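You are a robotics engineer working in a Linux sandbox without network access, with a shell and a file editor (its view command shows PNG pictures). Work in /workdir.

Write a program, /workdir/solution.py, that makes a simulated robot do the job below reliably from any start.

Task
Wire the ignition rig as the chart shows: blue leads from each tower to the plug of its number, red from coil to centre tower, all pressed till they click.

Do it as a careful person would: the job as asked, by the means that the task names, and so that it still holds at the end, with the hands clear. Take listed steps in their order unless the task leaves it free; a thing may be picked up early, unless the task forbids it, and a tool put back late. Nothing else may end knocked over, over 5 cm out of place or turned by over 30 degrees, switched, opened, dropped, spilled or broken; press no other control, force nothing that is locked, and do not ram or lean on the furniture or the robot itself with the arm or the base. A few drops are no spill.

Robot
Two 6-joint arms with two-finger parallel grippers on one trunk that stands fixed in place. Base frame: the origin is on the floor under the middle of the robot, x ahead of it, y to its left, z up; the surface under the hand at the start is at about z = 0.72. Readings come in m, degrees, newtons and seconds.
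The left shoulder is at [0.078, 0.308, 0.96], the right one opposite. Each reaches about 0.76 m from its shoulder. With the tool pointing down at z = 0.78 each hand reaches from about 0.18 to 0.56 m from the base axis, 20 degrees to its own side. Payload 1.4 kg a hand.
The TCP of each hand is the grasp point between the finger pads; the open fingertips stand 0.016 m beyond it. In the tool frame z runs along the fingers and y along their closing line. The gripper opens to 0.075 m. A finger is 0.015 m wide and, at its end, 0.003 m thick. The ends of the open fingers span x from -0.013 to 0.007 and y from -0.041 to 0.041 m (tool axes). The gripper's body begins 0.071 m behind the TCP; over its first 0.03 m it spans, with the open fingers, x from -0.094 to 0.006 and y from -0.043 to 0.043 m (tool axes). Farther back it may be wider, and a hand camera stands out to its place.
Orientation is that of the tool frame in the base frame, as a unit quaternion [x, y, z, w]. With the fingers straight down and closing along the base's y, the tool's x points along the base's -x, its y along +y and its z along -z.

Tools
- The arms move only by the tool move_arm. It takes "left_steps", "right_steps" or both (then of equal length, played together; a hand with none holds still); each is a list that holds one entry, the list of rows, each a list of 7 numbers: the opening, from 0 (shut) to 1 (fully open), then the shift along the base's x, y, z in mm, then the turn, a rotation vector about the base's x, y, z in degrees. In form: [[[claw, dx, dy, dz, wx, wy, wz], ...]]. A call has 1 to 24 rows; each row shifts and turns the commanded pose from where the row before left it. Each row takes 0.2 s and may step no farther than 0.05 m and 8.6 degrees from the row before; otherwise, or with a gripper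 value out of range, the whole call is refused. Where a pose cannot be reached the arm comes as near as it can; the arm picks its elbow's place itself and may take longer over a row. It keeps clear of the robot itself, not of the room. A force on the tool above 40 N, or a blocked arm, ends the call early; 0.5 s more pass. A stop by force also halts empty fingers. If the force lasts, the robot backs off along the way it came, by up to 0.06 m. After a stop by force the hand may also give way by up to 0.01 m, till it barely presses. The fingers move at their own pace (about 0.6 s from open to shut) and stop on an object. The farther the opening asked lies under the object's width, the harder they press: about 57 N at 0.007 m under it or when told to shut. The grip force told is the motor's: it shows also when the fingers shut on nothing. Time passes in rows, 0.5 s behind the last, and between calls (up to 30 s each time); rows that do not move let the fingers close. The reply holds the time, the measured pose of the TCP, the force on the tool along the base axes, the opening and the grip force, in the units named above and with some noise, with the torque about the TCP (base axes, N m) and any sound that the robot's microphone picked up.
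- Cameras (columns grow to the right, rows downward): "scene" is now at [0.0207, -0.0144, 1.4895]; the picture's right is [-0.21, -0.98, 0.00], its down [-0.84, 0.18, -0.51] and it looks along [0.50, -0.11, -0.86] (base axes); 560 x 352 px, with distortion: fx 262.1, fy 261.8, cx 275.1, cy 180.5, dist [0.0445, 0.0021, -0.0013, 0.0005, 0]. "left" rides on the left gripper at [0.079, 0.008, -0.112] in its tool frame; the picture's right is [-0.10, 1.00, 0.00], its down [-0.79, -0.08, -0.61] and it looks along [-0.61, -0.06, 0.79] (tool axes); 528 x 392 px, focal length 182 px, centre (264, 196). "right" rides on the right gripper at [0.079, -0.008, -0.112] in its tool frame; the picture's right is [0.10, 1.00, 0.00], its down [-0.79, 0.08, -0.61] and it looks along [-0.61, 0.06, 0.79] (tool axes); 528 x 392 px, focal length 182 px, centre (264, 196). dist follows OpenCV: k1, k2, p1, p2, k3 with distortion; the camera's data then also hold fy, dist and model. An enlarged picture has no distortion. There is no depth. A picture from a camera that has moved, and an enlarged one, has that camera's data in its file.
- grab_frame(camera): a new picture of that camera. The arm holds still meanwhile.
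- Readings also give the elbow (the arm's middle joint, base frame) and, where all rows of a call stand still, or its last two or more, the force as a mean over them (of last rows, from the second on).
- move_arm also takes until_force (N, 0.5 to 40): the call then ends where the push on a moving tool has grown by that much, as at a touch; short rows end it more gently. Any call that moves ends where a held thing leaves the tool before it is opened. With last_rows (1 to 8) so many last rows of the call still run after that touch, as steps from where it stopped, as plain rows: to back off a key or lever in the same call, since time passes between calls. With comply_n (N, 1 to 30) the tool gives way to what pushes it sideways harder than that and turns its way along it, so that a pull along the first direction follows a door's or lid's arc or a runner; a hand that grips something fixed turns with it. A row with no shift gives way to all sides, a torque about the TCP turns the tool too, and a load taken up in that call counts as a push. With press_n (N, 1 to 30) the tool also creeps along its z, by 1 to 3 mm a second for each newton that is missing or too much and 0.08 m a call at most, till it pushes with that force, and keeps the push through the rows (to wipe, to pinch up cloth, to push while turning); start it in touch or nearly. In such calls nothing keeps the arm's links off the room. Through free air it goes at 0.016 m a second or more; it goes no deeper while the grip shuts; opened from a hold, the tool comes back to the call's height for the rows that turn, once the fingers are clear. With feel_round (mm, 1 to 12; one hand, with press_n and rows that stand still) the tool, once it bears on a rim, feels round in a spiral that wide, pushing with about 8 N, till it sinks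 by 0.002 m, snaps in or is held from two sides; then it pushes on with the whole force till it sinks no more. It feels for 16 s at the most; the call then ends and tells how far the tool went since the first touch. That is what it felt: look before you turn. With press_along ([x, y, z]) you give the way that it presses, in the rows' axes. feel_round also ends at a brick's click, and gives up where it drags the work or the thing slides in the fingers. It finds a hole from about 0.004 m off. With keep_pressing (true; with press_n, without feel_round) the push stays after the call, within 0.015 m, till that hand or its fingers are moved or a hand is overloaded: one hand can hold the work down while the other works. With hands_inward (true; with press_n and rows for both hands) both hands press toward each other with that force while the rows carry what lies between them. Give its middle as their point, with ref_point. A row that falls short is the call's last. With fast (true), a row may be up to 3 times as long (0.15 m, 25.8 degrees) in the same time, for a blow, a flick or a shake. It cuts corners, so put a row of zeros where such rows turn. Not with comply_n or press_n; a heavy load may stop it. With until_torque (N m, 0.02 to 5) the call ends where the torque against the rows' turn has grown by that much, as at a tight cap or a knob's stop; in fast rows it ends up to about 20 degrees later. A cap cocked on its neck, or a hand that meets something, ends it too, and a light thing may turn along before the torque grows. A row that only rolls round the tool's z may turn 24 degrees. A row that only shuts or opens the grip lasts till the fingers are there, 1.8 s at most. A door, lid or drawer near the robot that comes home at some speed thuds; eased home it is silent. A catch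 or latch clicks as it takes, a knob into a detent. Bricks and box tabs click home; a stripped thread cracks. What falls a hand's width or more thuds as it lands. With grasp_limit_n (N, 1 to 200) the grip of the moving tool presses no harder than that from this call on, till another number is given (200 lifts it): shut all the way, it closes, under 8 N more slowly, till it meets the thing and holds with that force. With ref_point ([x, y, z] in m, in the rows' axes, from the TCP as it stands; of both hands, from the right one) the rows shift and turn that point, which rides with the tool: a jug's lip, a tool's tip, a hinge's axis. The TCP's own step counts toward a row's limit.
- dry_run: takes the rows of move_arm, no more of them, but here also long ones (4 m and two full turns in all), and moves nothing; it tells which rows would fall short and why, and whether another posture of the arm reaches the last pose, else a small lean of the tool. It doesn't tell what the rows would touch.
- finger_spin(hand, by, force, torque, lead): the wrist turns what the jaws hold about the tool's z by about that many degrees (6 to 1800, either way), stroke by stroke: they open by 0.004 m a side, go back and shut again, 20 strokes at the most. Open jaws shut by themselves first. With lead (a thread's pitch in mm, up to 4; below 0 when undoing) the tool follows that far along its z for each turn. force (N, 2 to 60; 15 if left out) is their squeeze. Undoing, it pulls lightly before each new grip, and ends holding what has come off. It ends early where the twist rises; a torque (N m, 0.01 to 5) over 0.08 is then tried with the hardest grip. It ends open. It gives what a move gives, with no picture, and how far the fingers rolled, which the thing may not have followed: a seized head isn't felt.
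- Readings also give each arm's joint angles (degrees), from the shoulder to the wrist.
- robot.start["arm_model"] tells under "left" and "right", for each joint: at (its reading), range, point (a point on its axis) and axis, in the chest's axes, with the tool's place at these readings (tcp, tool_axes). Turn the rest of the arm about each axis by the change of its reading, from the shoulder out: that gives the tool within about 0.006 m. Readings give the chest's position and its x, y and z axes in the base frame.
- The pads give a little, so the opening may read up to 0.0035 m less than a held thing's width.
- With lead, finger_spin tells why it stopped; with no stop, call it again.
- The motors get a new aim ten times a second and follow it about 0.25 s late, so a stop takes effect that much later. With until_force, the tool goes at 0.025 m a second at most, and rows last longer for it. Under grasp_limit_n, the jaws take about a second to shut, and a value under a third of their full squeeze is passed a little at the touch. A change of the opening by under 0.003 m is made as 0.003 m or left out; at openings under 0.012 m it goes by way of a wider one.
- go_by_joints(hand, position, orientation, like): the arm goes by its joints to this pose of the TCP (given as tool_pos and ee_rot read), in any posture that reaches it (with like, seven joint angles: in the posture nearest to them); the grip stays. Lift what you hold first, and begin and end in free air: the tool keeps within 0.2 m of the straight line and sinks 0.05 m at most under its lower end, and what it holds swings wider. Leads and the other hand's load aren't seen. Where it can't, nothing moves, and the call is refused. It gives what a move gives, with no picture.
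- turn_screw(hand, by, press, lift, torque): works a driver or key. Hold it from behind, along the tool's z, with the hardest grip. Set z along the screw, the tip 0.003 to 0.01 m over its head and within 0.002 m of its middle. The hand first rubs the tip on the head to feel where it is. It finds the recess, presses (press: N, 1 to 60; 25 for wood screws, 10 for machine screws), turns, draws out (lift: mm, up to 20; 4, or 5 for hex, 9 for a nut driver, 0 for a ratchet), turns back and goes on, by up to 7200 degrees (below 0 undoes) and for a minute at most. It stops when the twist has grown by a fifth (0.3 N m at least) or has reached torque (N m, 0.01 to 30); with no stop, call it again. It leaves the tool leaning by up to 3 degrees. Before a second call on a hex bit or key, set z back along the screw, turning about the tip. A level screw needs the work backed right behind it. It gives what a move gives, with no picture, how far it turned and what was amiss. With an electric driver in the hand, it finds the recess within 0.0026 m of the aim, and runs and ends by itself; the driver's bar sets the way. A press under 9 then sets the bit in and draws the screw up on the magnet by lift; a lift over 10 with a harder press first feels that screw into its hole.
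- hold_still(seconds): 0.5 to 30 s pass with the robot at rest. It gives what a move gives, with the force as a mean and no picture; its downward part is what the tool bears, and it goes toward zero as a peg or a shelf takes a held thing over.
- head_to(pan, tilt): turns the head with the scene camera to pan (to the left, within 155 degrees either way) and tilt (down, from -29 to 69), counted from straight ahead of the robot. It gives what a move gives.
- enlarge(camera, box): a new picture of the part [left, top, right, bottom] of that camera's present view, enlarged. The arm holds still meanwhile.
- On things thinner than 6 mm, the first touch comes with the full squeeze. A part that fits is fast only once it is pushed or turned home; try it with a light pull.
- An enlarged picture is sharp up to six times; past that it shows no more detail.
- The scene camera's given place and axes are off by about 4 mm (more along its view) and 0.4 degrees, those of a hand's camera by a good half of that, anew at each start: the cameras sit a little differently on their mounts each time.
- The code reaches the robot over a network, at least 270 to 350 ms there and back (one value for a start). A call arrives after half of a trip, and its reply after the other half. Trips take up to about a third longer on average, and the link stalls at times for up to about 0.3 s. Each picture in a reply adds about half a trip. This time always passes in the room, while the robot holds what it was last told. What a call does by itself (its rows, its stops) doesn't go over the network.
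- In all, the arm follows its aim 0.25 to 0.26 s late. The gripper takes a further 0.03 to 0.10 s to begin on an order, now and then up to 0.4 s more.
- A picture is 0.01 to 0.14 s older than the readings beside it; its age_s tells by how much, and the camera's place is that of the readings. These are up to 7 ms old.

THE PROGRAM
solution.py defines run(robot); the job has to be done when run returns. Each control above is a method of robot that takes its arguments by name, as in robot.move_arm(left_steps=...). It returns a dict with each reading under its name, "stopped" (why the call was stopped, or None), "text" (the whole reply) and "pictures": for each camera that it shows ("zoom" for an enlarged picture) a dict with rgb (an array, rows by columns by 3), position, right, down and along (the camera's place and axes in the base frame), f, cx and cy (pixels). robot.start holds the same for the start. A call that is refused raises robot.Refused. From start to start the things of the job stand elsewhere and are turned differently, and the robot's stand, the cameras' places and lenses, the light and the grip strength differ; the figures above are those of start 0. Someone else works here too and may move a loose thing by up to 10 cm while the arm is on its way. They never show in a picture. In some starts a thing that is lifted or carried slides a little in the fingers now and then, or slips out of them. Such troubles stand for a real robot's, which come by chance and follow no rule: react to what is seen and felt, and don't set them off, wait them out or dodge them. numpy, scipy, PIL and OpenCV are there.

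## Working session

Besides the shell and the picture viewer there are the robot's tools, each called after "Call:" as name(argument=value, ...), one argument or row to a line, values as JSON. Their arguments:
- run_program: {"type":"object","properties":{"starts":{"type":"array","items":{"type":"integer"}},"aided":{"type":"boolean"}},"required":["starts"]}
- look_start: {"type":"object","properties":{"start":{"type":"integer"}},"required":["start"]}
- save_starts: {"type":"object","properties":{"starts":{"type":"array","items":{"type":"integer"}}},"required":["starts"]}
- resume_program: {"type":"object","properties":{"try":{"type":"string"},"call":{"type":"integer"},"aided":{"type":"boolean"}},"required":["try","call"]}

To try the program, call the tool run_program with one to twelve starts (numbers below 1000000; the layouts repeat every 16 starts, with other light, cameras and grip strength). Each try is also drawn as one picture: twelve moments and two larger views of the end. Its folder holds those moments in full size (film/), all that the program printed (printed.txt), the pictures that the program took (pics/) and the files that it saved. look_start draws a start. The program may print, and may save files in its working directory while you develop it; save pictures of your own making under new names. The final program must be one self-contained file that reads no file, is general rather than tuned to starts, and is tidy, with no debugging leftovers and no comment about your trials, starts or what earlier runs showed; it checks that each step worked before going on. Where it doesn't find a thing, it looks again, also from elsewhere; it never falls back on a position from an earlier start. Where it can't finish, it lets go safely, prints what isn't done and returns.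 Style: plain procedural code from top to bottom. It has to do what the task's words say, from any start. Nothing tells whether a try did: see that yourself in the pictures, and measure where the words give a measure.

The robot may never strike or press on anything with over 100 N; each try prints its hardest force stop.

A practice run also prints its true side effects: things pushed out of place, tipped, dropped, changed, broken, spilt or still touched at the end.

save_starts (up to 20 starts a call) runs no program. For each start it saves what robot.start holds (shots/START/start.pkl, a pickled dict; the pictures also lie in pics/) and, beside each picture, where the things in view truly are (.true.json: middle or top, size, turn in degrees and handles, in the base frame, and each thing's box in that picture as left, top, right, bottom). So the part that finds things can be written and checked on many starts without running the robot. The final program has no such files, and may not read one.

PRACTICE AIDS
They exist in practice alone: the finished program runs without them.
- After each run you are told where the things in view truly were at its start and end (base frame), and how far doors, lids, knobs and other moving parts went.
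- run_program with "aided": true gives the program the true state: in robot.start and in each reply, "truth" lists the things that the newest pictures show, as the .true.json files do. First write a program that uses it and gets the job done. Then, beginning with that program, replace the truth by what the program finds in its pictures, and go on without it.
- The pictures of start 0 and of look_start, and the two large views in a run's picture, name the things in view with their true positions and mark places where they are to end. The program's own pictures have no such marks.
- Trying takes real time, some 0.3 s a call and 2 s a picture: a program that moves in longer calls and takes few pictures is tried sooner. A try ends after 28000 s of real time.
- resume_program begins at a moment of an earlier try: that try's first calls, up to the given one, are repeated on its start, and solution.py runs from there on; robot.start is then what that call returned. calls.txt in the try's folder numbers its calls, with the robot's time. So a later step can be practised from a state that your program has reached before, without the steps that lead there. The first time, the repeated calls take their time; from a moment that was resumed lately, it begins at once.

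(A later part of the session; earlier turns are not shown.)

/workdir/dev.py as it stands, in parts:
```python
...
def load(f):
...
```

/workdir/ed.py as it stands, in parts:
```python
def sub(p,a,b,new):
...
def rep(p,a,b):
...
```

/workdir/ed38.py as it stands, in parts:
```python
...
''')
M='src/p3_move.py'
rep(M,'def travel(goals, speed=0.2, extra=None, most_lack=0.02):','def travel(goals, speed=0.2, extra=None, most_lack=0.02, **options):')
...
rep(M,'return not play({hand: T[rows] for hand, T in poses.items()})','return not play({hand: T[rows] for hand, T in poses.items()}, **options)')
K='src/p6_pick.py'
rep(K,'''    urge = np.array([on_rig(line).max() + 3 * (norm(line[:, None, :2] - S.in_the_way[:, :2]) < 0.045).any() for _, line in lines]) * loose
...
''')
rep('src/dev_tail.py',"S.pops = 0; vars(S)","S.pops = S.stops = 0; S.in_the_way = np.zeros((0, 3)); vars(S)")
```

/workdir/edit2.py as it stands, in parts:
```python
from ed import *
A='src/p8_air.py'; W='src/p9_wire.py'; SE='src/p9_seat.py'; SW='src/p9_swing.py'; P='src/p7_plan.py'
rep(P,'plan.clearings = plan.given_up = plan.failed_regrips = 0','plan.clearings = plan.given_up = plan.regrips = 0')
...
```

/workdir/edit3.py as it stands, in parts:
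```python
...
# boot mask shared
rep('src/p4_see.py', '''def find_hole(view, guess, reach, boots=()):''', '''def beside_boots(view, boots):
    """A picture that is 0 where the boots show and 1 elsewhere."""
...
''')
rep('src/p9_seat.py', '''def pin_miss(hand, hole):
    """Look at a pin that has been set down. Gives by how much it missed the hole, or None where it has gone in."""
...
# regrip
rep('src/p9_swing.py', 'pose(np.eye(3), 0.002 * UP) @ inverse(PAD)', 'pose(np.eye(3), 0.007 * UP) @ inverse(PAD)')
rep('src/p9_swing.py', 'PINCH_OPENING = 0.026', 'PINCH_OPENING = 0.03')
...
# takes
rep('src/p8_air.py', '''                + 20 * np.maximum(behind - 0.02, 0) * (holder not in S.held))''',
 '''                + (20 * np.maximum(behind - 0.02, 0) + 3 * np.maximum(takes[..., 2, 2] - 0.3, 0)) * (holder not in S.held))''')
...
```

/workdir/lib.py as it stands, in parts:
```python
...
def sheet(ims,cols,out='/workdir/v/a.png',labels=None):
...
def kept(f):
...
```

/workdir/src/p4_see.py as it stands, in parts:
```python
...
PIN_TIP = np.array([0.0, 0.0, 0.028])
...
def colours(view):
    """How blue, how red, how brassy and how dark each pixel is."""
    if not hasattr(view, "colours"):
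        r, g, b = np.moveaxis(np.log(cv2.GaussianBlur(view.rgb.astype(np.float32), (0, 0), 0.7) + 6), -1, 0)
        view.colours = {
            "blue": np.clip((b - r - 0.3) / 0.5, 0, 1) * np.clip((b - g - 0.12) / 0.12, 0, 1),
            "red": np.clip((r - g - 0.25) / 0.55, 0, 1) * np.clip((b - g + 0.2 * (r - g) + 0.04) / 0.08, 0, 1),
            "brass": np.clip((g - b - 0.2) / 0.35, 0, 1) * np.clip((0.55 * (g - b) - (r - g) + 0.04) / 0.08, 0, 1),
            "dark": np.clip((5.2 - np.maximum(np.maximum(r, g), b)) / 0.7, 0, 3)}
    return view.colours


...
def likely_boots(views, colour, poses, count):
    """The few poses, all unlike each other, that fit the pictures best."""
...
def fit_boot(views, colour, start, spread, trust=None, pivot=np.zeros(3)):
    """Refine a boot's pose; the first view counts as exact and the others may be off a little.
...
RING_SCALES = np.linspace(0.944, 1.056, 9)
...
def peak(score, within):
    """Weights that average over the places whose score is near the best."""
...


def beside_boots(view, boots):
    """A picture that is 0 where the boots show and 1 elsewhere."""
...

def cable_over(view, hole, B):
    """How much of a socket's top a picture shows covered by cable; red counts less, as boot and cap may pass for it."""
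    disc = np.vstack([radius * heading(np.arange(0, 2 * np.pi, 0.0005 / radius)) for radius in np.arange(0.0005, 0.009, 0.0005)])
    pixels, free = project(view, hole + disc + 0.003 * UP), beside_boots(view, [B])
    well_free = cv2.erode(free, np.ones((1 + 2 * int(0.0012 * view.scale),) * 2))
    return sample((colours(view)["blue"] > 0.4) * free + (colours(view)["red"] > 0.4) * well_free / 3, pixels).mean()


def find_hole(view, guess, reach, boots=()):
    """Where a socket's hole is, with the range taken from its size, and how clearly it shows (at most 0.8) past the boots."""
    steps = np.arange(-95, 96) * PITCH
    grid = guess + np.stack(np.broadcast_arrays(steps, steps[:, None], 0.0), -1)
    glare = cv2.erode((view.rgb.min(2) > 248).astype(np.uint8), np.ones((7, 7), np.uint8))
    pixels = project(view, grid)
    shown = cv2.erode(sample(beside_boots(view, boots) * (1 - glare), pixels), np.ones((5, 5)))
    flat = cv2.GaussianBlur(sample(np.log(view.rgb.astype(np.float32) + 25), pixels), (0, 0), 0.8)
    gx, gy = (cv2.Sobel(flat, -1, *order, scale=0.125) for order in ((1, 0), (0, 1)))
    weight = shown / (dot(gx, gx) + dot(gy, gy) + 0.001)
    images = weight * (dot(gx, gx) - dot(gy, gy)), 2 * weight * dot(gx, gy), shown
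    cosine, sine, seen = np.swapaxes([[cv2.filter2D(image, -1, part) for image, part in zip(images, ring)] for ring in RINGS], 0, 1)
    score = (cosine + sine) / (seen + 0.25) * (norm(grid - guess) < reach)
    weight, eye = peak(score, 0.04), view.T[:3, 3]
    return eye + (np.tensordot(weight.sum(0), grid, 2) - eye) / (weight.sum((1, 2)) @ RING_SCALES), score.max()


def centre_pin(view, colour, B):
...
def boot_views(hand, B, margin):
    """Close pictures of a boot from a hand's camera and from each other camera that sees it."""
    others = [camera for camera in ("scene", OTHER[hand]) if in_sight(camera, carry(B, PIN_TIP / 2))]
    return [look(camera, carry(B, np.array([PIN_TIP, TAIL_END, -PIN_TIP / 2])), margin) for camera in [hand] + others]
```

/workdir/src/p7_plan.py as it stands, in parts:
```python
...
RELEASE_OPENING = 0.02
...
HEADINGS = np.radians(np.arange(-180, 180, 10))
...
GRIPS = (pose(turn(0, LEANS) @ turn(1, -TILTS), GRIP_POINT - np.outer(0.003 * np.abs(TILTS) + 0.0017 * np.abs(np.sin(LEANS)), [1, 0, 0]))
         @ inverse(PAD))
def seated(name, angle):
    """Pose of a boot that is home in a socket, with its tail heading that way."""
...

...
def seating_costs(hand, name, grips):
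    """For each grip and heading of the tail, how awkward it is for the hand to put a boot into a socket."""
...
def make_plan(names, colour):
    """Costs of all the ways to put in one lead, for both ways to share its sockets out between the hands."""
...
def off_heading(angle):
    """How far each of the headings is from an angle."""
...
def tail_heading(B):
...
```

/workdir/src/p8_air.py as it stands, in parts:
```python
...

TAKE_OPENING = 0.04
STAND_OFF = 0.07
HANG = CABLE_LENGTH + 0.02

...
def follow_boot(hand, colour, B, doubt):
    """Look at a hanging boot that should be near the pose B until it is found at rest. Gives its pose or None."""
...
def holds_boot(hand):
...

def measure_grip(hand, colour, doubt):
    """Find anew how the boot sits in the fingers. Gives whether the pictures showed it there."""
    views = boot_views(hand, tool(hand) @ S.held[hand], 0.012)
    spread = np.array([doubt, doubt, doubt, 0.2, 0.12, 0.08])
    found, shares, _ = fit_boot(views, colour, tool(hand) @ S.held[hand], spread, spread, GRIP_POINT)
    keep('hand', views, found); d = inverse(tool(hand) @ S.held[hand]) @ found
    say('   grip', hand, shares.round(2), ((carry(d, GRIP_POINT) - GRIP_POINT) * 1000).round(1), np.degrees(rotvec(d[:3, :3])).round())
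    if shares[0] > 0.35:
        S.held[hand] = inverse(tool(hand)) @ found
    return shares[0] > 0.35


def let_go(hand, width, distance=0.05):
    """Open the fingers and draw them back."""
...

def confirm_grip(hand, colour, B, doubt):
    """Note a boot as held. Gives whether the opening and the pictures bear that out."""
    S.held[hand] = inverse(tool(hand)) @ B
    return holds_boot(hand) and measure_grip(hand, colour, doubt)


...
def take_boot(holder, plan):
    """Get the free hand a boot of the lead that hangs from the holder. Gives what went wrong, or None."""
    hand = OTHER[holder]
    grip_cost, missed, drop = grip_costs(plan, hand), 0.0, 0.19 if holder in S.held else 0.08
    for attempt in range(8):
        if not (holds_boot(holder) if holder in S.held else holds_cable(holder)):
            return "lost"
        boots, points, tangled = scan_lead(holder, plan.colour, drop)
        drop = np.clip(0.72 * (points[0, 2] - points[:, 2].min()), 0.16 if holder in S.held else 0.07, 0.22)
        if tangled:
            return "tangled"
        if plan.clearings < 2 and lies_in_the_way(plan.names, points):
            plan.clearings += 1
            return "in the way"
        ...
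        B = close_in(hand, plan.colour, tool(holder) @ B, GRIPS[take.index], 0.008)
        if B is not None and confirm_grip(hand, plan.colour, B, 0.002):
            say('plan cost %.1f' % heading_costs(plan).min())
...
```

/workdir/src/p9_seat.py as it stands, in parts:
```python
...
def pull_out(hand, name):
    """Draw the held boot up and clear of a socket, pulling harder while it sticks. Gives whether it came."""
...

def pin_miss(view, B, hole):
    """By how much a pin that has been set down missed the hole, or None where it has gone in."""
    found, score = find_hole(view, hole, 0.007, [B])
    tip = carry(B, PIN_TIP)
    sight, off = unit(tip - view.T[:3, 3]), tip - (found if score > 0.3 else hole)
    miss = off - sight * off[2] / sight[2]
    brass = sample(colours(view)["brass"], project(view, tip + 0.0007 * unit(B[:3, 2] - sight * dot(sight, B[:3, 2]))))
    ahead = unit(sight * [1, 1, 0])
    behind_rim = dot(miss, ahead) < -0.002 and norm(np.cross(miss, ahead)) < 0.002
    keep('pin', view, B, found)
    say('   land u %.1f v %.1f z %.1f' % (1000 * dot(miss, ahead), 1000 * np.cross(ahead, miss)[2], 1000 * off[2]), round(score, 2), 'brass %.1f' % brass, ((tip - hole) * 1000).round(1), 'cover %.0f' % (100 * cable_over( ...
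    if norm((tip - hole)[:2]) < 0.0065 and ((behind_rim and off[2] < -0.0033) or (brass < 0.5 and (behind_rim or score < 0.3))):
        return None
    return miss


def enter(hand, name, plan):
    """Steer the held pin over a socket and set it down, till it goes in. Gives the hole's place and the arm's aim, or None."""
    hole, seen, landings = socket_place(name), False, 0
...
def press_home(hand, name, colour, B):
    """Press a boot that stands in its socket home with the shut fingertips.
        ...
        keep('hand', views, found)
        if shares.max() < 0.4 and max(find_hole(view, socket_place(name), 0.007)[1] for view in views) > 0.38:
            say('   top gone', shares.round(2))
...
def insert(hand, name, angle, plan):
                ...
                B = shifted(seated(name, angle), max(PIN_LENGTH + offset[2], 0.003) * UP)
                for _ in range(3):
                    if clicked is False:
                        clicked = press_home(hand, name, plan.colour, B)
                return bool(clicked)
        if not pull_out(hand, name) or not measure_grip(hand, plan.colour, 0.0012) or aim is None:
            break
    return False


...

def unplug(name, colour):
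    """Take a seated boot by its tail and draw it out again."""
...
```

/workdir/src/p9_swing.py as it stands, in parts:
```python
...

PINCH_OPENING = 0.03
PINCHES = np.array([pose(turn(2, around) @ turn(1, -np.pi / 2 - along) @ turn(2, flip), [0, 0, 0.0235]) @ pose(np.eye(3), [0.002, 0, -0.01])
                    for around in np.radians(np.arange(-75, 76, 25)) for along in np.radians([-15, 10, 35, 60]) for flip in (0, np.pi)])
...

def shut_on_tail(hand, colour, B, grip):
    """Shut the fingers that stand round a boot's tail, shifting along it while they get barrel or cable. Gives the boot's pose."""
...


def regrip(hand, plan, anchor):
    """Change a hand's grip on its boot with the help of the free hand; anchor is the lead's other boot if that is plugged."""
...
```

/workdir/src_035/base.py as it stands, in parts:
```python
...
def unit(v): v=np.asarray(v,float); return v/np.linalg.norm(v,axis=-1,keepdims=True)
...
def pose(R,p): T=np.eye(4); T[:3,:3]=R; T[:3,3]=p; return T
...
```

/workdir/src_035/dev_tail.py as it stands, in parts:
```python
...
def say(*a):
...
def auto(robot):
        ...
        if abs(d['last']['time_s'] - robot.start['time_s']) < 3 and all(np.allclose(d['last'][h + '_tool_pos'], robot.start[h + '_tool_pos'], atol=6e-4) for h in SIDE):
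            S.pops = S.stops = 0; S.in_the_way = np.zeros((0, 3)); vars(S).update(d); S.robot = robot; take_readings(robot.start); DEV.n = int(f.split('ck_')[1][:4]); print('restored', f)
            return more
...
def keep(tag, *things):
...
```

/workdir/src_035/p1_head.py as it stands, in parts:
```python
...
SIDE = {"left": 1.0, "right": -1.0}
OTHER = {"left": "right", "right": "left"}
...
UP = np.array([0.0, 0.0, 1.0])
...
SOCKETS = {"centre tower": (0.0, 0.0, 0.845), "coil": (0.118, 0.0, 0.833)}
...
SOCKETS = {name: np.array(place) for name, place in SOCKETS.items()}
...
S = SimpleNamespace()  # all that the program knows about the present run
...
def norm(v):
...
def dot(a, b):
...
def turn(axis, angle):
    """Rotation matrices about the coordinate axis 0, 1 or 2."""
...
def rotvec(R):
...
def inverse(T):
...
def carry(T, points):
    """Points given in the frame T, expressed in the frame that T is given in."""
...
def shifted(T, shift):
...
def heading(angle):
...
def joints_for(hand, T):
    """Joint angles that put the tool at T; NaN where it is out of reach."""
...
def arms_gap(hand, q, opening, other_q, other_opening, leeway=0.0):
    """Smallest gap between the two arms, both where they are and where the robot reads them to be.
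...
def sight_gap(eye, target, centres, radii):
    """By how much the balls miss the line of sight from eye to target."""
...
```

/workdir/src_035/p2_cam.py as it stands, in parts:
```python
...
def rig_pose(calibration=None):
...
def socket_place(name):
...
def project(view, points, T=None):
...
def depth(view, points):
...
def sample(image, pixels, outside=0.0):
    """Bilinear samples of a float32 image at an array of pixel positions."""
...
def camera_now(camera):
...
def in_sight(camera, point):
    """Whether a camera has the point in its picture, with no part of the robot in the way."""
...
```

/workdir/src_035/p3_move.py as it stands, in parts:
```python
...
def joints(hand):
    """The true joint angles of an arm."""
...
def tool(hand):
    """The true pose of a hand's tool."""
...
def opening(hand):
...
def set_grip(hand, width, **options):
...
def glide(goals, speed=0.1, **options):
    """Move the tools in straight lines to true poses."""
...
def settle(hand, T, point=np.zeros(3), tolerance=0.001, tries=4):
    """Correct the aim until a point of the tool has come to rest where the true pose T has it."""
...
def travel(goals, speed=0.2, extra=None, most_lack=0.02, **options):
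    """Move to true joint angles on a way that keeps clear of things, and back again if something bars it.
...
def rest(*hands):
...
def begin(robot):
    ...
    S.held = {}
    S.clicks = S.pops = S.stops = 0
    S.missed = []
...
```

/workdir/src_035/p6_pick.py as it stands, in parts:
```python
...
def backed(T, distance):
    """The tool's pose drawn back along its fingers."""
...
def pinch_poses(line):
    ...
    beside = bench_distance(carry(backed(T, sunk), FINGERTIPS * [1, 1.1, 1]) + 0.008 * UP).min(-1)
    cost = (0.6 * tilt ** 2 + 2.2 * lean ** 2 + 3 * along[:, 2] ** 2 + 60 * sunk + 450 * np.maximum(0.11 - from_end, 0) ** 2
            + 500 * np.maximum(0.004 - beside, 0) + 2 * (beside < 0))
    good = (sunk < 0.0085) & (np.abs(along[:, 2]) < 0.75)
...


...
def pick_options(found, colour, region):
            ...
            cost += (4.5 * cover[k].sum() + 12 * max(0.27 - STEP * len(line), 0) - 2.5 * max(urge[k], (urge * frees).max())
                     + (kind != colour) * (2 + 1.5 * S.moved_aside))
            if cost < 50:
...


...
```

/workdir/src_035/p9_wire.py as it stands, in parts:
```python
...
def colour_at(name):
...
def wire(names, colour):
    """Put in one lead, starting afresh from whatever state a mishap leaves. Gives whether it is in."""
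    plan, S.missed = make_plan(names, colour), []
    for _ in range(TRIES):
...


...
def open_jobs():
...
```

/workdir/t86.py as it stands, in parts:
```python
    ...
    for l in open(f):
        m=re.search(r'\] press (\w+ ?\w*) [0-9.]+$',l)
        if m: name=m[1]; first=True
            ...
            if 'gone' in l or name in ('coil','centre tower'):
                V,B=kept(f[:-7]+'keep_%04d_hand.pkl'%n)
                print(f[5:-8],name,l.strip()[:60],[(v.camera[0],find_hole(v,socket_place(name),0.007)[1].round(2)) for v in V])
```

View /workdir/v/a.png

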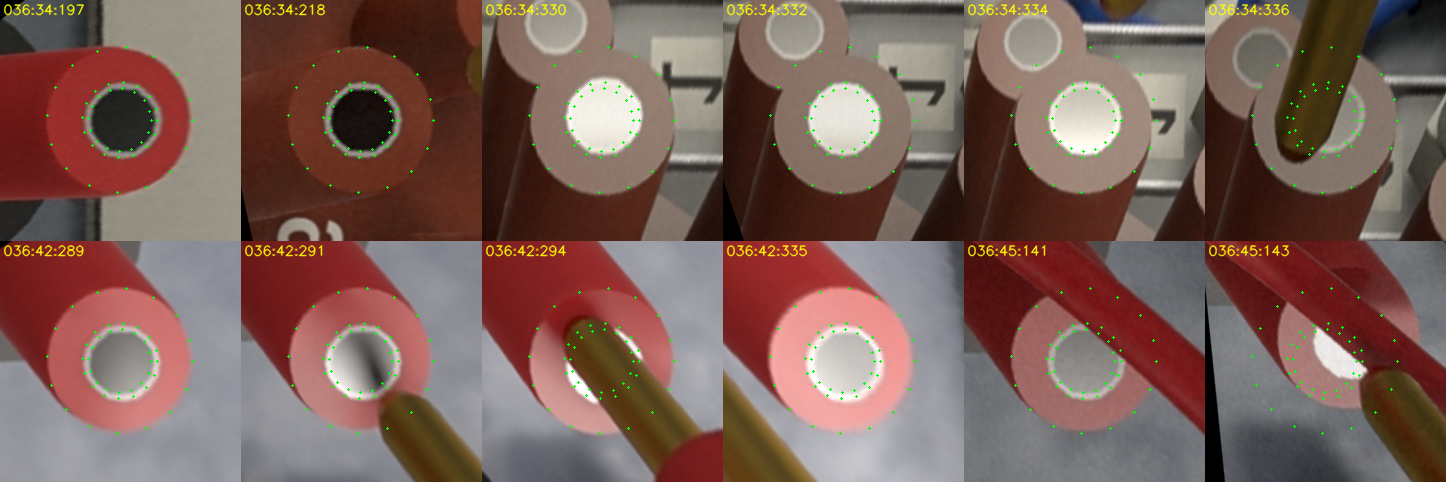

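```bash
cd /workdir && cat > edit4.py <<'EOF'
from ed import *
sub('src/p4_see.py','def cable_over(','def find_hole(','''def cable_over(view, hole, B):
    """How much of a socket's top a picture shows covered by cable; red counts on the opening alone, as the coil's top is red."""
    disc = np.vstack([radius * heading(np.arange(0, 2 * np.pi, 0.0005 / radius)) for radius in np.arange(0.0005, 0.009, 0.0005)])
    free = beside_boots(view, [B])
    blue, red = (sample(free * (colours(view)[colour] > 0.4), project(view, hole + disc + height * UP))
                 for colour, height in (("blue", 0.003), ("red", 0.0)))
    return np.mean(blue + red * (norm(disc) < 0.0042))


''')
rep('src/p4_see.py','''    weight, eye = peak(score, 0.04), view.T[:3, 3]
    return eye + (np.tensordot(weight.sum(0), grid, 2) - eye) / (weight.sum((1, 2)) @ RING_SCALES), score.max()
''','''    weight, eye = peak(score, 0.04), view.T[:3, 3]
    scale = 1 + (weight.sum((1, 2)) @ RING_SCALES - 1) * np.clip((score.max() - 0.35) / 0.25, 0.2, 1)
    return eye + (np.tensordot(weight.sum(0), grid, 2) - eye) / scale, score.max()
''')
rep('src/p4_see.py','''            "dark": np.clip(''','''            "yellow": np.clip((g - b - 0.3 - 0.25 * np.maximum(r - g, 0)) / 0.2, 0, 1),
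            "dark": np.clip(''')
rep('src/p4_see.py','"""How blue, how red, how brassy and how dark each pixel is."""','"""How blue, red, brassy, yellow (as brass that mirrors red things is too) and dark each pixel is."""')
EOF
python3 edit4.py; cat > t90.py <<'EOF'
from lib import *
import re
def verdict(view,B,hole):
    found, score = find_hole(view, hole, 0.007, [B])
    tip = carry(B, PIN_TIP)
    sight, off = unit(tip - view.T[:3, 3]), tip - (found if score > 0.3 else hole)
    miss = off - sight * off[2] / sight[2]
    ahead = unit(sight * [1, 1, 0])
    rim = (tip - off) - np.outer([0.0039,0.0043], ahead)[:, None] + np.outer([-0.0006, 0, 0.0006], np.cross(UP, ahead))
    spill = sample(colours(view)["yellow"], project(view, rim)).mean()
    brass = sample(colours(view)["yellow"], project(view, tip + 0.0007 * unit(B[:3, 2] - sight * dot(sight, B[:3, 2]))))
    return [round(float(x),2) for x in (1000*dot(miss,ahead),1000*np.cross(ahead,miss)[2],1000*off[2],1000*(tip-hole)[2],1000*norm((tip-hole)[:2]),score,spill,brass,100*cable_over(view,hole,B))]
rows=[]
for f in sorted(glob.glob('runs/03[356]_start*/log.txt')):
    L=open(f).read().split('\n')
    for i,l in enumerate(L):
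        m=re.search(r'^\[(\d+).*land u .* brass \S+ \[([^\]]*)\]',l)
        if not m: continue
        res='miss'
        if 'ENTER True' in L[i+1]:
            res='?'
            for k in L[i+1:i+90]:
                if 'snap' in k: res='ok'; break
                if 'pull' in k or 'gone' in k or 'failed' in k: res='BAD'; break
        view,B,found=kept(f[:-7]+'keep_%04d_pin.pkl'%int(m[1]))
        hole=carry(B,PIN_TIP)-0.001*np.array([float(x) for x in m[2].split()])
        rows.append((res,*verdict(view,B,hole),f[5:-8],m[1]))
pickle.dump(rows,open('t90.pkl','wb'))
EOF
python3 t90.py; cat > t91.py <<'EOF'
import pickle,numpy as np,collections
R=pickle.load(open('t90.pkl','rb'))
c=collections.Counter()
for res,u,v,z,zr,lat,score,spill,brass,cover,s,n in R:
    behind=u<-2 and abs(v)<2
    inn=lat<6.5 and ((behind and spill<0.5) or (zr<-7.5 and brass<0.5 and (behind or score<0.3)))
    ver='cov' if cover>3.5 else 'in' if inn else 'out'
    c[res,ver]+=1
    if (res,ver) in (('ok','out'),('BAD','in'),('miss','in')) or (ver=='cov' and '036' in s): print(res,ver,u,v,z,zr,lat,score,spill,brass,cover,s,n)
print(c)
EOF
python3 t91.py
```

```text
BAD in -3.9 -0.12 -1.71 -1.7 4.83 0.44 0.0 0.0 0.0 033_start0 1168
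BAD in -3.61 0.07 -3.32 -3.7 1.17 0.5 0.0 0.0 0.0 033_start1 1169
BAD in -6.48 -0.78 -3.9 -4.3 1.24 0.4 0.06 0.0 0.0 033_start1 1236
ok out -18.42 -0.01 -2.2 -2.2 1.89 0.15 1.0 0.0 0.0 033_start12 1183
ok out -4.62 -0.12 -2.88 -3.7 3.14 0.47 0.99 0.0 0.0 033_start15 1018
miss in -2.27 -0.72 -2.54 -2.9 3.64 0.43 0.0 1.0 0.0 033_start2 723
BAD in -2.83 -0.32 -6.54 -7.2 5.93 0.39 0.0 0.0 0.0 033_start2 737
BAD in -3.06 -0.96 -6.42 -6.7 4.02 0.39 0.0 0.0 0.0 033_start3 390
ok out -3.89 0.17 -4.7 -4.7 1.39 0.23 1.0 1.0 0.0 033_start3 604
miss in -2.58 -1.3 -3.88 -4.5 4.22 0.37 0.0 0.58 0.0 033_start3 645
BAD in -3.92 -0.04 -4.06 -4.2 1.44 0.35 0.0 0.0 3.02 033_start5 990
ok out -5.3 -1.72 -4.98 -5.6 1.5 0.32 1.0 0.1 0.0 033_start9 158
ok out -3.77 0.91 -3.45 -3.6 1.61 0.47 0.96 1.0 0.0 033_start9 644
BAD in -2.42 1.69 -4.5 -5.1 5.73 0.39 0.27 1.0 0.0 035_start29 427
miss cov -4.06 0.85 -3.68 -5.6 2.25 0.5 0.1 0.0 9.25 036_start34 202
BAD in -4.99 0.07 -7.29 -7.2 0.63 0.42 0.0 0.0 0.0 036_start34 223
miss cov -2.03 4.64 -3.51 -3.9 4.65 0.37 0.0 1.0 7.13 036_start34 341
ok out -3.45 1.02 -2.69 -4.5 3.36 0.52 0.96 1.0 1.95 036_start35 174
ok cov -3.49 -0.06 -4.26 -5.7 3.55 0.47 1.0 1.0 7.05 036_start37 190
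miss in -4.24 -0.22 -11.2 -9.5 2.91 0.51 0.0 0.0 0.0 036_start42 231
miss cov -4.67 0.11 -5.94 -6.1 1.84 0.48 0.0 0.0 5.91 036_start42 275
BAD in -7.27 -0.6 -7.69 -8.4 3.08 0.34 0.0 0.0 0.06 036_start45 146
ok out -3.96 0.66 -5.37 -5.8 3.26 0.42 1.0 1.0 0.0 036_start45 325
miss cov -3.23 -1.87 -4.54 -5.8 2.87 0.51 0.32 1.0 4.08 036_start47 264
miss cov -3.97 -4.74 -3.72 -5.8 7.57 0.53 0.0 1.0 9.22 036_start47 287
Counter({('ok', 'in'): 130, ('miss', 'out'): 55, ('BAD', 'out'): 13, ('miss', 'cov'): 13, ('ok', 'cov'): 9, ('BAD', 'in'): 9, ('ok', 'out'): 7, ('BAD', 'cov'): 4, ('?', 'in'): 4, ('miss', 'in'): 3})
```

```bash
cd /workdir && cat > edit5.py <<'EOF'
from ed import *
sub('src/p4_see.py','def cable_over(','def find_hole(','''def cable_over(view, hole, B):
    """How much of a socket's top a picture shows covered by blue cable, beside the boot B."""
    disc = np.vstack([radius * heading(np.arange(0, 2 * np.pi, 0.0005 / radius)) for radius in np.arange(0.0005, 0.009, 0.0005)])
    return sample(beside_boots(view, [B]) * (colours(view)["blue"] > 0.4), project(view, hole + disc + 0.003 * UP)).mean()


''')
sub('src/p9_seat.py','def pin_miss(','def enter(','''def pin_miss(view, B, hole):
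    """By how much a pin that has been set down missed the hole, or None where its tip has gone in behind the near rim."""
    found, score = find_hole(view, hole, 0.007, [B])
    tip, centre = carry(B, PIN_TIP), found if score > 0.3 else hole
    sight = unit(tip - view.T[:3, 3])
    miss, ahead = tip - centre - sight * (tip - centre)[2] / sight[2], unit(sight * [1, 1, 0])
    beyond, aside = -dot(miss, ahead), norm(np.cross(miss, ahead))
    rim = centre - 0.0041 * ahead + np.outer([-0.0006, 0, 0.0006], np.cross(UP, ahead))
    on_rim = sample(colours(view)["yellow"], project(view, rim)).mean() > 0.5
    hidden = sample(colours(view)["yellow"], project(view, tip + 0.0007 * unit(B[:3, 2] - sight * dot(sight, B[:3, 2])))) < 0.5
    lined_up = beyond > (0.002 if hidden else 0.003) and aside < 0.002
    sunk = (tip - hole)[2] < -0.0075 and hidden and (lined_up or score < 0.3)
    keep('pin', view, B, found)
    say('   land u %.1f v %.1f z %.1f' % (1000 * dot(miss, ahead), 1000 * np.cross(ahead, miss)[2], 1000 * (tip - centre)[2]), round(score, 2), 'brass %.1f' % (not hidden), ((tip - hole) * 1000).round(1), 'rim' * int(on_rim), 'cover %.0f' % (100 * cable_over(view, hole, B)))
    return None if norm((tip - hole)[:2]) < 0.0065 and (sunk or (lined_up and not on_rim)) else miss


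''')
rep('src/p9_seat.py','if shares.max() < 0.4 and max(find_hole(view, socket_place(name), 0.007)[1] for view in views) > 0.38:',
    'if shares.max() < 0.25 and max(find_hole(view, socket_place(name), 0.007)[1] for view in views) > 0.45:')
rep('src/p9_seat.py','''                for _ in range(3):
                    if clicked is False:
                        clicked = press_home(hand, name, plan.colour, B)
                return bool(clicked)
''','''                for _ in range(3):
                    if clicked is False:
                        clicked = press_home(hand, name, plan.colour, B)
                if clicked is False:
                    draw_out([hand], name, plan.colour, shifted(seated(name, angle), 0.003 * UP))
                return bool(clicked)
''')
sub('src/p9_seat.py','def unplug(',None,'''def go_to_tail(hands, name, B):
    """Bring one of the hands near the tail of a boot that is in a socket. Gives that hand and its grip, or None."""
    k, costs = off_heading(tail_heading(B)).argmin(), {}
    for hand in hands:
        costs[hand] = seating_costs(hand, name, GRIPS)[:, k] + S.random.uniform(0, 0.7, len(GRIPS))
        for distance in (0.0, 0.04) if OTHER[hand] in S.held else ():
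            q = np.nan_to_num(joints_for(hand, backed(B @ GRIPS, distance)))
            costs[hand] += 80 * np.maximum(0.035 - arms_gap(hand, q, RELEASE_OPENING, joints(OTHER[hand]), 0.01), 0)
    hand = min(hands, key=lambda hand: costs[hand].min())
    grip, S.claw[hand] = GRIPS[costs[hand].argmin()], RELEASE_OPENING
    if OTHER[hand] not in S.held:
        rest(OTHER[hand])
    return (hand, grip) if costs[hand].min() < 50 and travel({hand: joints_for(hand, backed(B @ grip, 0.04))}) else None


def draw_out(hands, name, colour, B):
    """Take a boot that is in a socket by its tail, which may have swung round, and draw it out. Gives whether it came."""
    for attempt in range(3):
        hand, grip = go_to_tail(hands, name, B) or (None, None)
        if hand is None:
            continue
        views = boot_views(hand, B, 0.025)
        seen = likely_boots(views, colour, B @ pose(turn(2, HEADINGS), np.zeros(3)), 1)[0]
        swung, B = norm(rotvec(seen[:3, :3] @ B[:3, :3].T)), seen
        keep('hand', views, B); say('   swung %.0f' % np.degrees(swung))
        if swung > 0.4 and attempt < 2:
            continue
        for distance in (0.025, 0.012, 0.0):
            spread = np.array([0.003, 0.003, 0.002, 0.02, 0.02, 0.15])
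            B, shares, _ = fit_boot(boot_views(hand, B, 0.018), colour, B, spread, spread)
            say('   seated', shares.round(2))
            glide({hand: backed(B @ grip, distance)}, 0.04)
            settle(hand, backed(B @ grip, distance), tolerance=0.0015)
        set_grip(hand, 0.0)
        S.held[hand], pops = inverse(tool(hand)) @ B, S.pops
        if holds_boot(hand) and pull_out(hand, name):
            S.pops = max(pops, S.pops - 1)
            measure_grip(hand, colour, 0.002)
            return True
        let_go(hand, RELEASE_OPENING)
    return False


def unplug(name, colour):
    """Take a seated boot out again."""
    B = S.plugged.pop(name)
    if not draw_out(list(SIDE), name, colour, B):
        S.plugged[name] = B
''')
# held boot hides the view
rep('src/p4_see.py','''    others = [camera for camera in ("scene", OTHER[hand]) if in_sight(camera, carry(B, PIN_TIP / 2))]
''','''    others = [camera for camera in ("scene", OTHER[hand]) if in_sight(camera, carry(B, PIN_TIP / 2))
              and not (camera in S.held and sight_gap(camera_now(camera)[:3, 3], B[:3, 3], (tool(camera) @ S.held[camera])[None, :3, 3], 0.02) < 0)]
''')
# firm grips
rep('src/p8_air.py','''def measure_grip(''','''def holds_firmly(hand):
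    """Whether the fingers have a boot's tail, and not just its thin end, about which it would pivot."""
    return holds_boot(hand) and opening(hand) > 0.009


def measure_grip(''')
sub('src/p9_swing.py','def shut_on_tail(','def regrip(','')
rep('src/p8_air.py','''def confirm_grip(''','''def shifted_grip(hand, grip):
    """The grip moved along the tail, away from the barrel or the cable that the fingers have shut on."""
    return shifted(grip, [-0.003, 0, 0]) if opening(hand) > 0.01 else backed(shifted(grip, [0.002, 0, 0]), -0.002)


def shut_on_tail(hand, colour, B, grip):
    """Open the fingers that stand round a boot's tail and shut them on it, up to three times. Gives the boot's pose."""
    for _ in range(3):
        set_grip(hand, PINCH_OPENING)
        found = follow_boot(hand, colour, B, 0.004)
        B = B if found is None else found
        say('   tail', found is not None, ((B @ grip - tool(hand))[:3, 3] * 1000).round(1))
        glide({hand: B @ grip}, 0.04)
        settle(hand, B @ grip)
        set_grip(hand, 0.0)
        say('closed', opening(hand))
        if holds_firmly(hand):
            break
        grip = shifted_grip(hand, grip)
    return B


def confirm_grip(''')
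rep('src/p9_swing.py','PINCH_OPENING = 0.03\n','')
rep('src/p8_air.py','TAKE_OPENING = 0.04\n','TAKE_OPENING = 0.04\nPINCH_OPENING = 0.03\n')
rep('src/p8_air.py','''        if B is not None and confirm_grip(''','''        if B is not None and opening(hand) > 0.004 and not holds_firmly(hand):
            B = shut_on_tail(hand, plan.colour, B, shifted_grip(hand, GRIPS[take.index]))
        if B is not None and confirm_grip(''')
rep('src/p8_air.py','if plan.clearings < 2 and lies_in_the_way','if plan.clearings < 2 and len(open_jobs()) > 1 and lies_in_the_way')
# tangles
rep('src/p8_air.py','''        if tangled:
            return "tangled"
''','''        if tangled:
            S.tangles += 1
            return "tangled"
''')
rep('src/p9_wire.py','plan, S.missed = make_plan(names, colour), []','plan, S.missed, S.tangles = make_plan(names, colour), [], 0')
rep('src/p3_move.py','S.clicks = S.pops = S.stops = 0','S.clicks = S.pops = S.stops = S.tangles = 0')
rep('src/p6_pick.py','''    cost = (0.6 * tilt ** 2 + 2.2 * lean ** 2 + 3 * along[:, 2] ** 2 + 60 * sunk + 450 * np.maximum(0.11 - from_end, 0) ** 2
''','''    off_place = np.abs(from_end - 0.04) if S.tangles % 3 == 2 else np.maximum(0.11 - from_end, 0)  # a hook that is lifted first sheds its load
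    cost = (0.6 * tilt ** 2 + 2.2 * lean ** 2 + 3 * along[:, 2] ** 2 + 60 * sunk + 450 * np.minimum(off_place, 0.11) ** 2
''')
rep('src/p6_pick.py','''+ (kind != colour) * (2 + 1.5 * S.moved_aside))''','''+ (kind != colour) * (2 + 1.5 * S.moved_aside) + 1.5 * S.tangles * S.random.random())''')
rep('src/dev_tail.py','S.pops = S.stops = 0;','S.pops = S.stops = S.tangles = 0;')
EOF
python3 edit5.py; cat > t92.py <<'EOF'
from lib import *
import re
e=[];p=[]
for f in sorted(glob.glob('runs/03[36]_start*/keep_*_rig.pkl'))[::3]:
    V,=kept(f)
    for name in SOCKETS:
        s=sorted(find_hole(v,socket_place(name),0.004)[1] for v in V)[::-1]
        (p if name in S.plugged else e).append((s[0],s[1],name,f[5:]))
for tag,L in (('empty',e),('plugged',p)):
    a=np.array([x[:2] for x in L]); print(tag,len(a),np.percentile(a,[0,2,10,50,90,98,100],axis=0).T.round(2))
print(sorted(e)[:6]); print(sorted(p)[-5:])
n=0
for f in sorted(glob.glob('runs/03[356]_start*/log.txt')):
    name=None; first=False; out=[]
    for l in open(f):
        m=re.search(r'\] press (\w+ ?\w*) [0-9.]+$',l)
        if m: name=m[1]; first=True
        if re.search(r'\]    top \[',l) and first:
            first=False
            V,B=kept(f[:-7]+'keep_%04d_hand.pkl'%int(l[1:l.index(' ')]))
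            B0=shifted(seated(name,tail_heading(B)),0.005*UP)
            seen=likely_boots(V,colour_at(name),B0@pose(turn(2,HEADINGS),np.zeros(3)),1)[0]
            out.append(int(round(np.degrees(norm(rotvec(seen[:3,:3]@B0[:3,:3].T))))))
    print(f[5:-8],out,end='; ')
EOF
python3 t92.py | sed 's/np.float..//g'
```

```text
empty 204 [[0.24 0.52 0.59 0.65 0.75 0.76 0.77]
 [0.18 0.42 0.56 0.61 0.74 0.75 0.75]]
plugged 90 [[0.16 0.17 0.19 0.24 0.29 0.31 0.34]
 [0.14 0.16 0.17 0.21 0.25 0.28 0.29]]
[((0.24331279), (0.18897562), 'centre tower', '033_start11/keep_0940_rig.pkl'), ((0.24722548), (0.22885454), 'centre tower', '033_start11/keep_0414_rig.pkl'), ((0.2892036), (0.22928262), 'plug 4', '033_start3/keep_0892_rig.pkl'), ((0.43256173), (0.41962487), 'tower 4', '033_start1/keep_0806_rig.pkl'), ((0.52022904), (0.51298165), 'tower 1', '036_start37/keep_0261_rig.pkl'), ((0.5396738), (0.528879), 'tower 6', '036_start32/keep_0299_rig.pkl')]
[((0.3029527), (0.2472342), 'plug 6', '033_start12/keep_0846_rig.pkl'), ((0.30617815), (0.23559865), 'plug 2', '033_start8/keep_0855_rig.pkl'), ((0.3064622), (0.28801355), 'plug 2', '033_start12/keep_0846_rig.pkl'), ((0.30850905), (0.22737727), 'plug 5', '033_start11/keep_0940_rig.pkl'), ((0.34257555), (0.22998862), 'plug 1', '033_start9/keep_0718_rig.pkl')]
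033_start0 [170, 180, 180, 0, 0, 0, 0, 0, 0, 0, 90]; 033_start1 [10, 0, 0, 0, 0, 0, 0, 0]; 033_start11 [40, 0, 0, 10, 0, 0, 10, 0, 0, 0, 0]; 033_start12 [0, 0, 0, 0, 0, 0, 0, 0, 0, 0, 0]; 033_start15 [10, 0, 0, 0, 0, 0, 40, 10, 10]; 033_start2 [0, 0, 0, 0, 0, 0, 0, 0, 0]; 033_start3 [0, 0, 0, 0, 0, 0, 0, 0, 10, 10, 0, 0]; 033_start4 [0, 0]; 033_start5 [90, 0, 10, 0, 10, 0, 10, 10, 0]; 033_start6 []; 033_start8 [0, 40, 0, 10, 0]; 033_start9 [10, 0, 0, 0, 0, 0, 0, 0, 0]; 035_start16 [10, 0, 0, 10, 0, 0]; 035_start17 [0, 10]; 035_start18 [0, 0, 0, 0]; 035_start20 [0, 40]; 035_start21 []; 035_start22 [0, 0]; 035_start23 []; 035_start24 []; 035_start25 [0, 0, 0]; 035_start26 [10, 0]; 035_start29 [0, 0]; 035_start30 [0, 160, 0]; 036_start32 [0]; 036_start33 []; 036_start34 [0, 60]; 036_start35 [10, 0, 0]; 036_start36 []; 036_start37 [0, 0]; 036_start39 []; 036_start42 []; 036_start43 [0, 10]; 036_start44 []; 036_start45 [170, 0, 0, 0]; 036_start47 [0, 0]; 
```

```bash
cd /workdir && cat > t93.py <<'EOF'
from lib import *
ims=[];lab=[]
for a in sys.argv[1:]:
    r,s,n=a.split(':')
    V,=kept(f'runs/{r}_start{s}/keep_{int(n):04d}_rig.pkl')
    for v in V[:1]+V[1:4:2]:
        c=project(v,carry(rig_pose(),[0.02,0,0.8])); k=440/(0.36*v.f/depth(v,carry(rig_pose(),[0.02,0,0.8]))); M=np.array([[k,0,220-k*c[0]],[0,k,190-k*c[1]]])
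        ims.append((255*(cv2.warpAffine(v.rgb,M,(440,380),flags=cv2.INTER_CUBIC)/255.)**.7).astype(np.uint8)); lab.append(a)
sheet(ims,3 if len(sys.argv)<4 else 3,labels=lab)
EOF
ls runs/033_start{3,11,12,15}/keep*rig*|tr '\n' ' '; python3 t93.py 033:11:940 033:3:892 033:12:$(ls runs/033_start12/keep*rig* | tail -1 | sed -E 's/.*keep_0*([0-9]+)_.*/\1/') 
```

```text
runs/033_start11/keep_0199_rig.pkl runs/033_start11/keep_0414_rig.pkl runs/033_start11/keep_0588_rig.pkl runs/033_start11/keep_0771_rig.pkl runs/033_start11/keep_0940_rig.pkl runs/033_start11/keep_1173_rig.pkl runs/033_start11/keep_1426_rig.pkl runs/033_start12/keep_0206_rig.pkl runs/033_start12/keep_0396_rig.pkl runs/033_start12/keep_0591_rig.pkl runs/033_start12/keep_0846_rig.pkl runs/033_start12/keep_1013_rig.pkl runs/033_start12/keep_1255_rig.pkl runs/033_start15/keep_0227_rig.pkl runs/033_start15/keep_0425_rig.pkl runs/033_start15/keep_0594_rig.pkl runs/033_start15/keep_0857_rig.pkl runs/033_start15/keep_1052_rig.pkl runs/033_start15/keep_1277_rig.pkl runs/033_start3/keep_0264_rig.pkl runs/033_start3/keep_0481_rig.pkl runs/033_start3/keep_0713_rig.pkl runs/033_start3/keep_0892_rig.pkl runs/033_start3/keep_1054_rig.pkl runs/033_start3/keep_1334_rig.pkl 
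```

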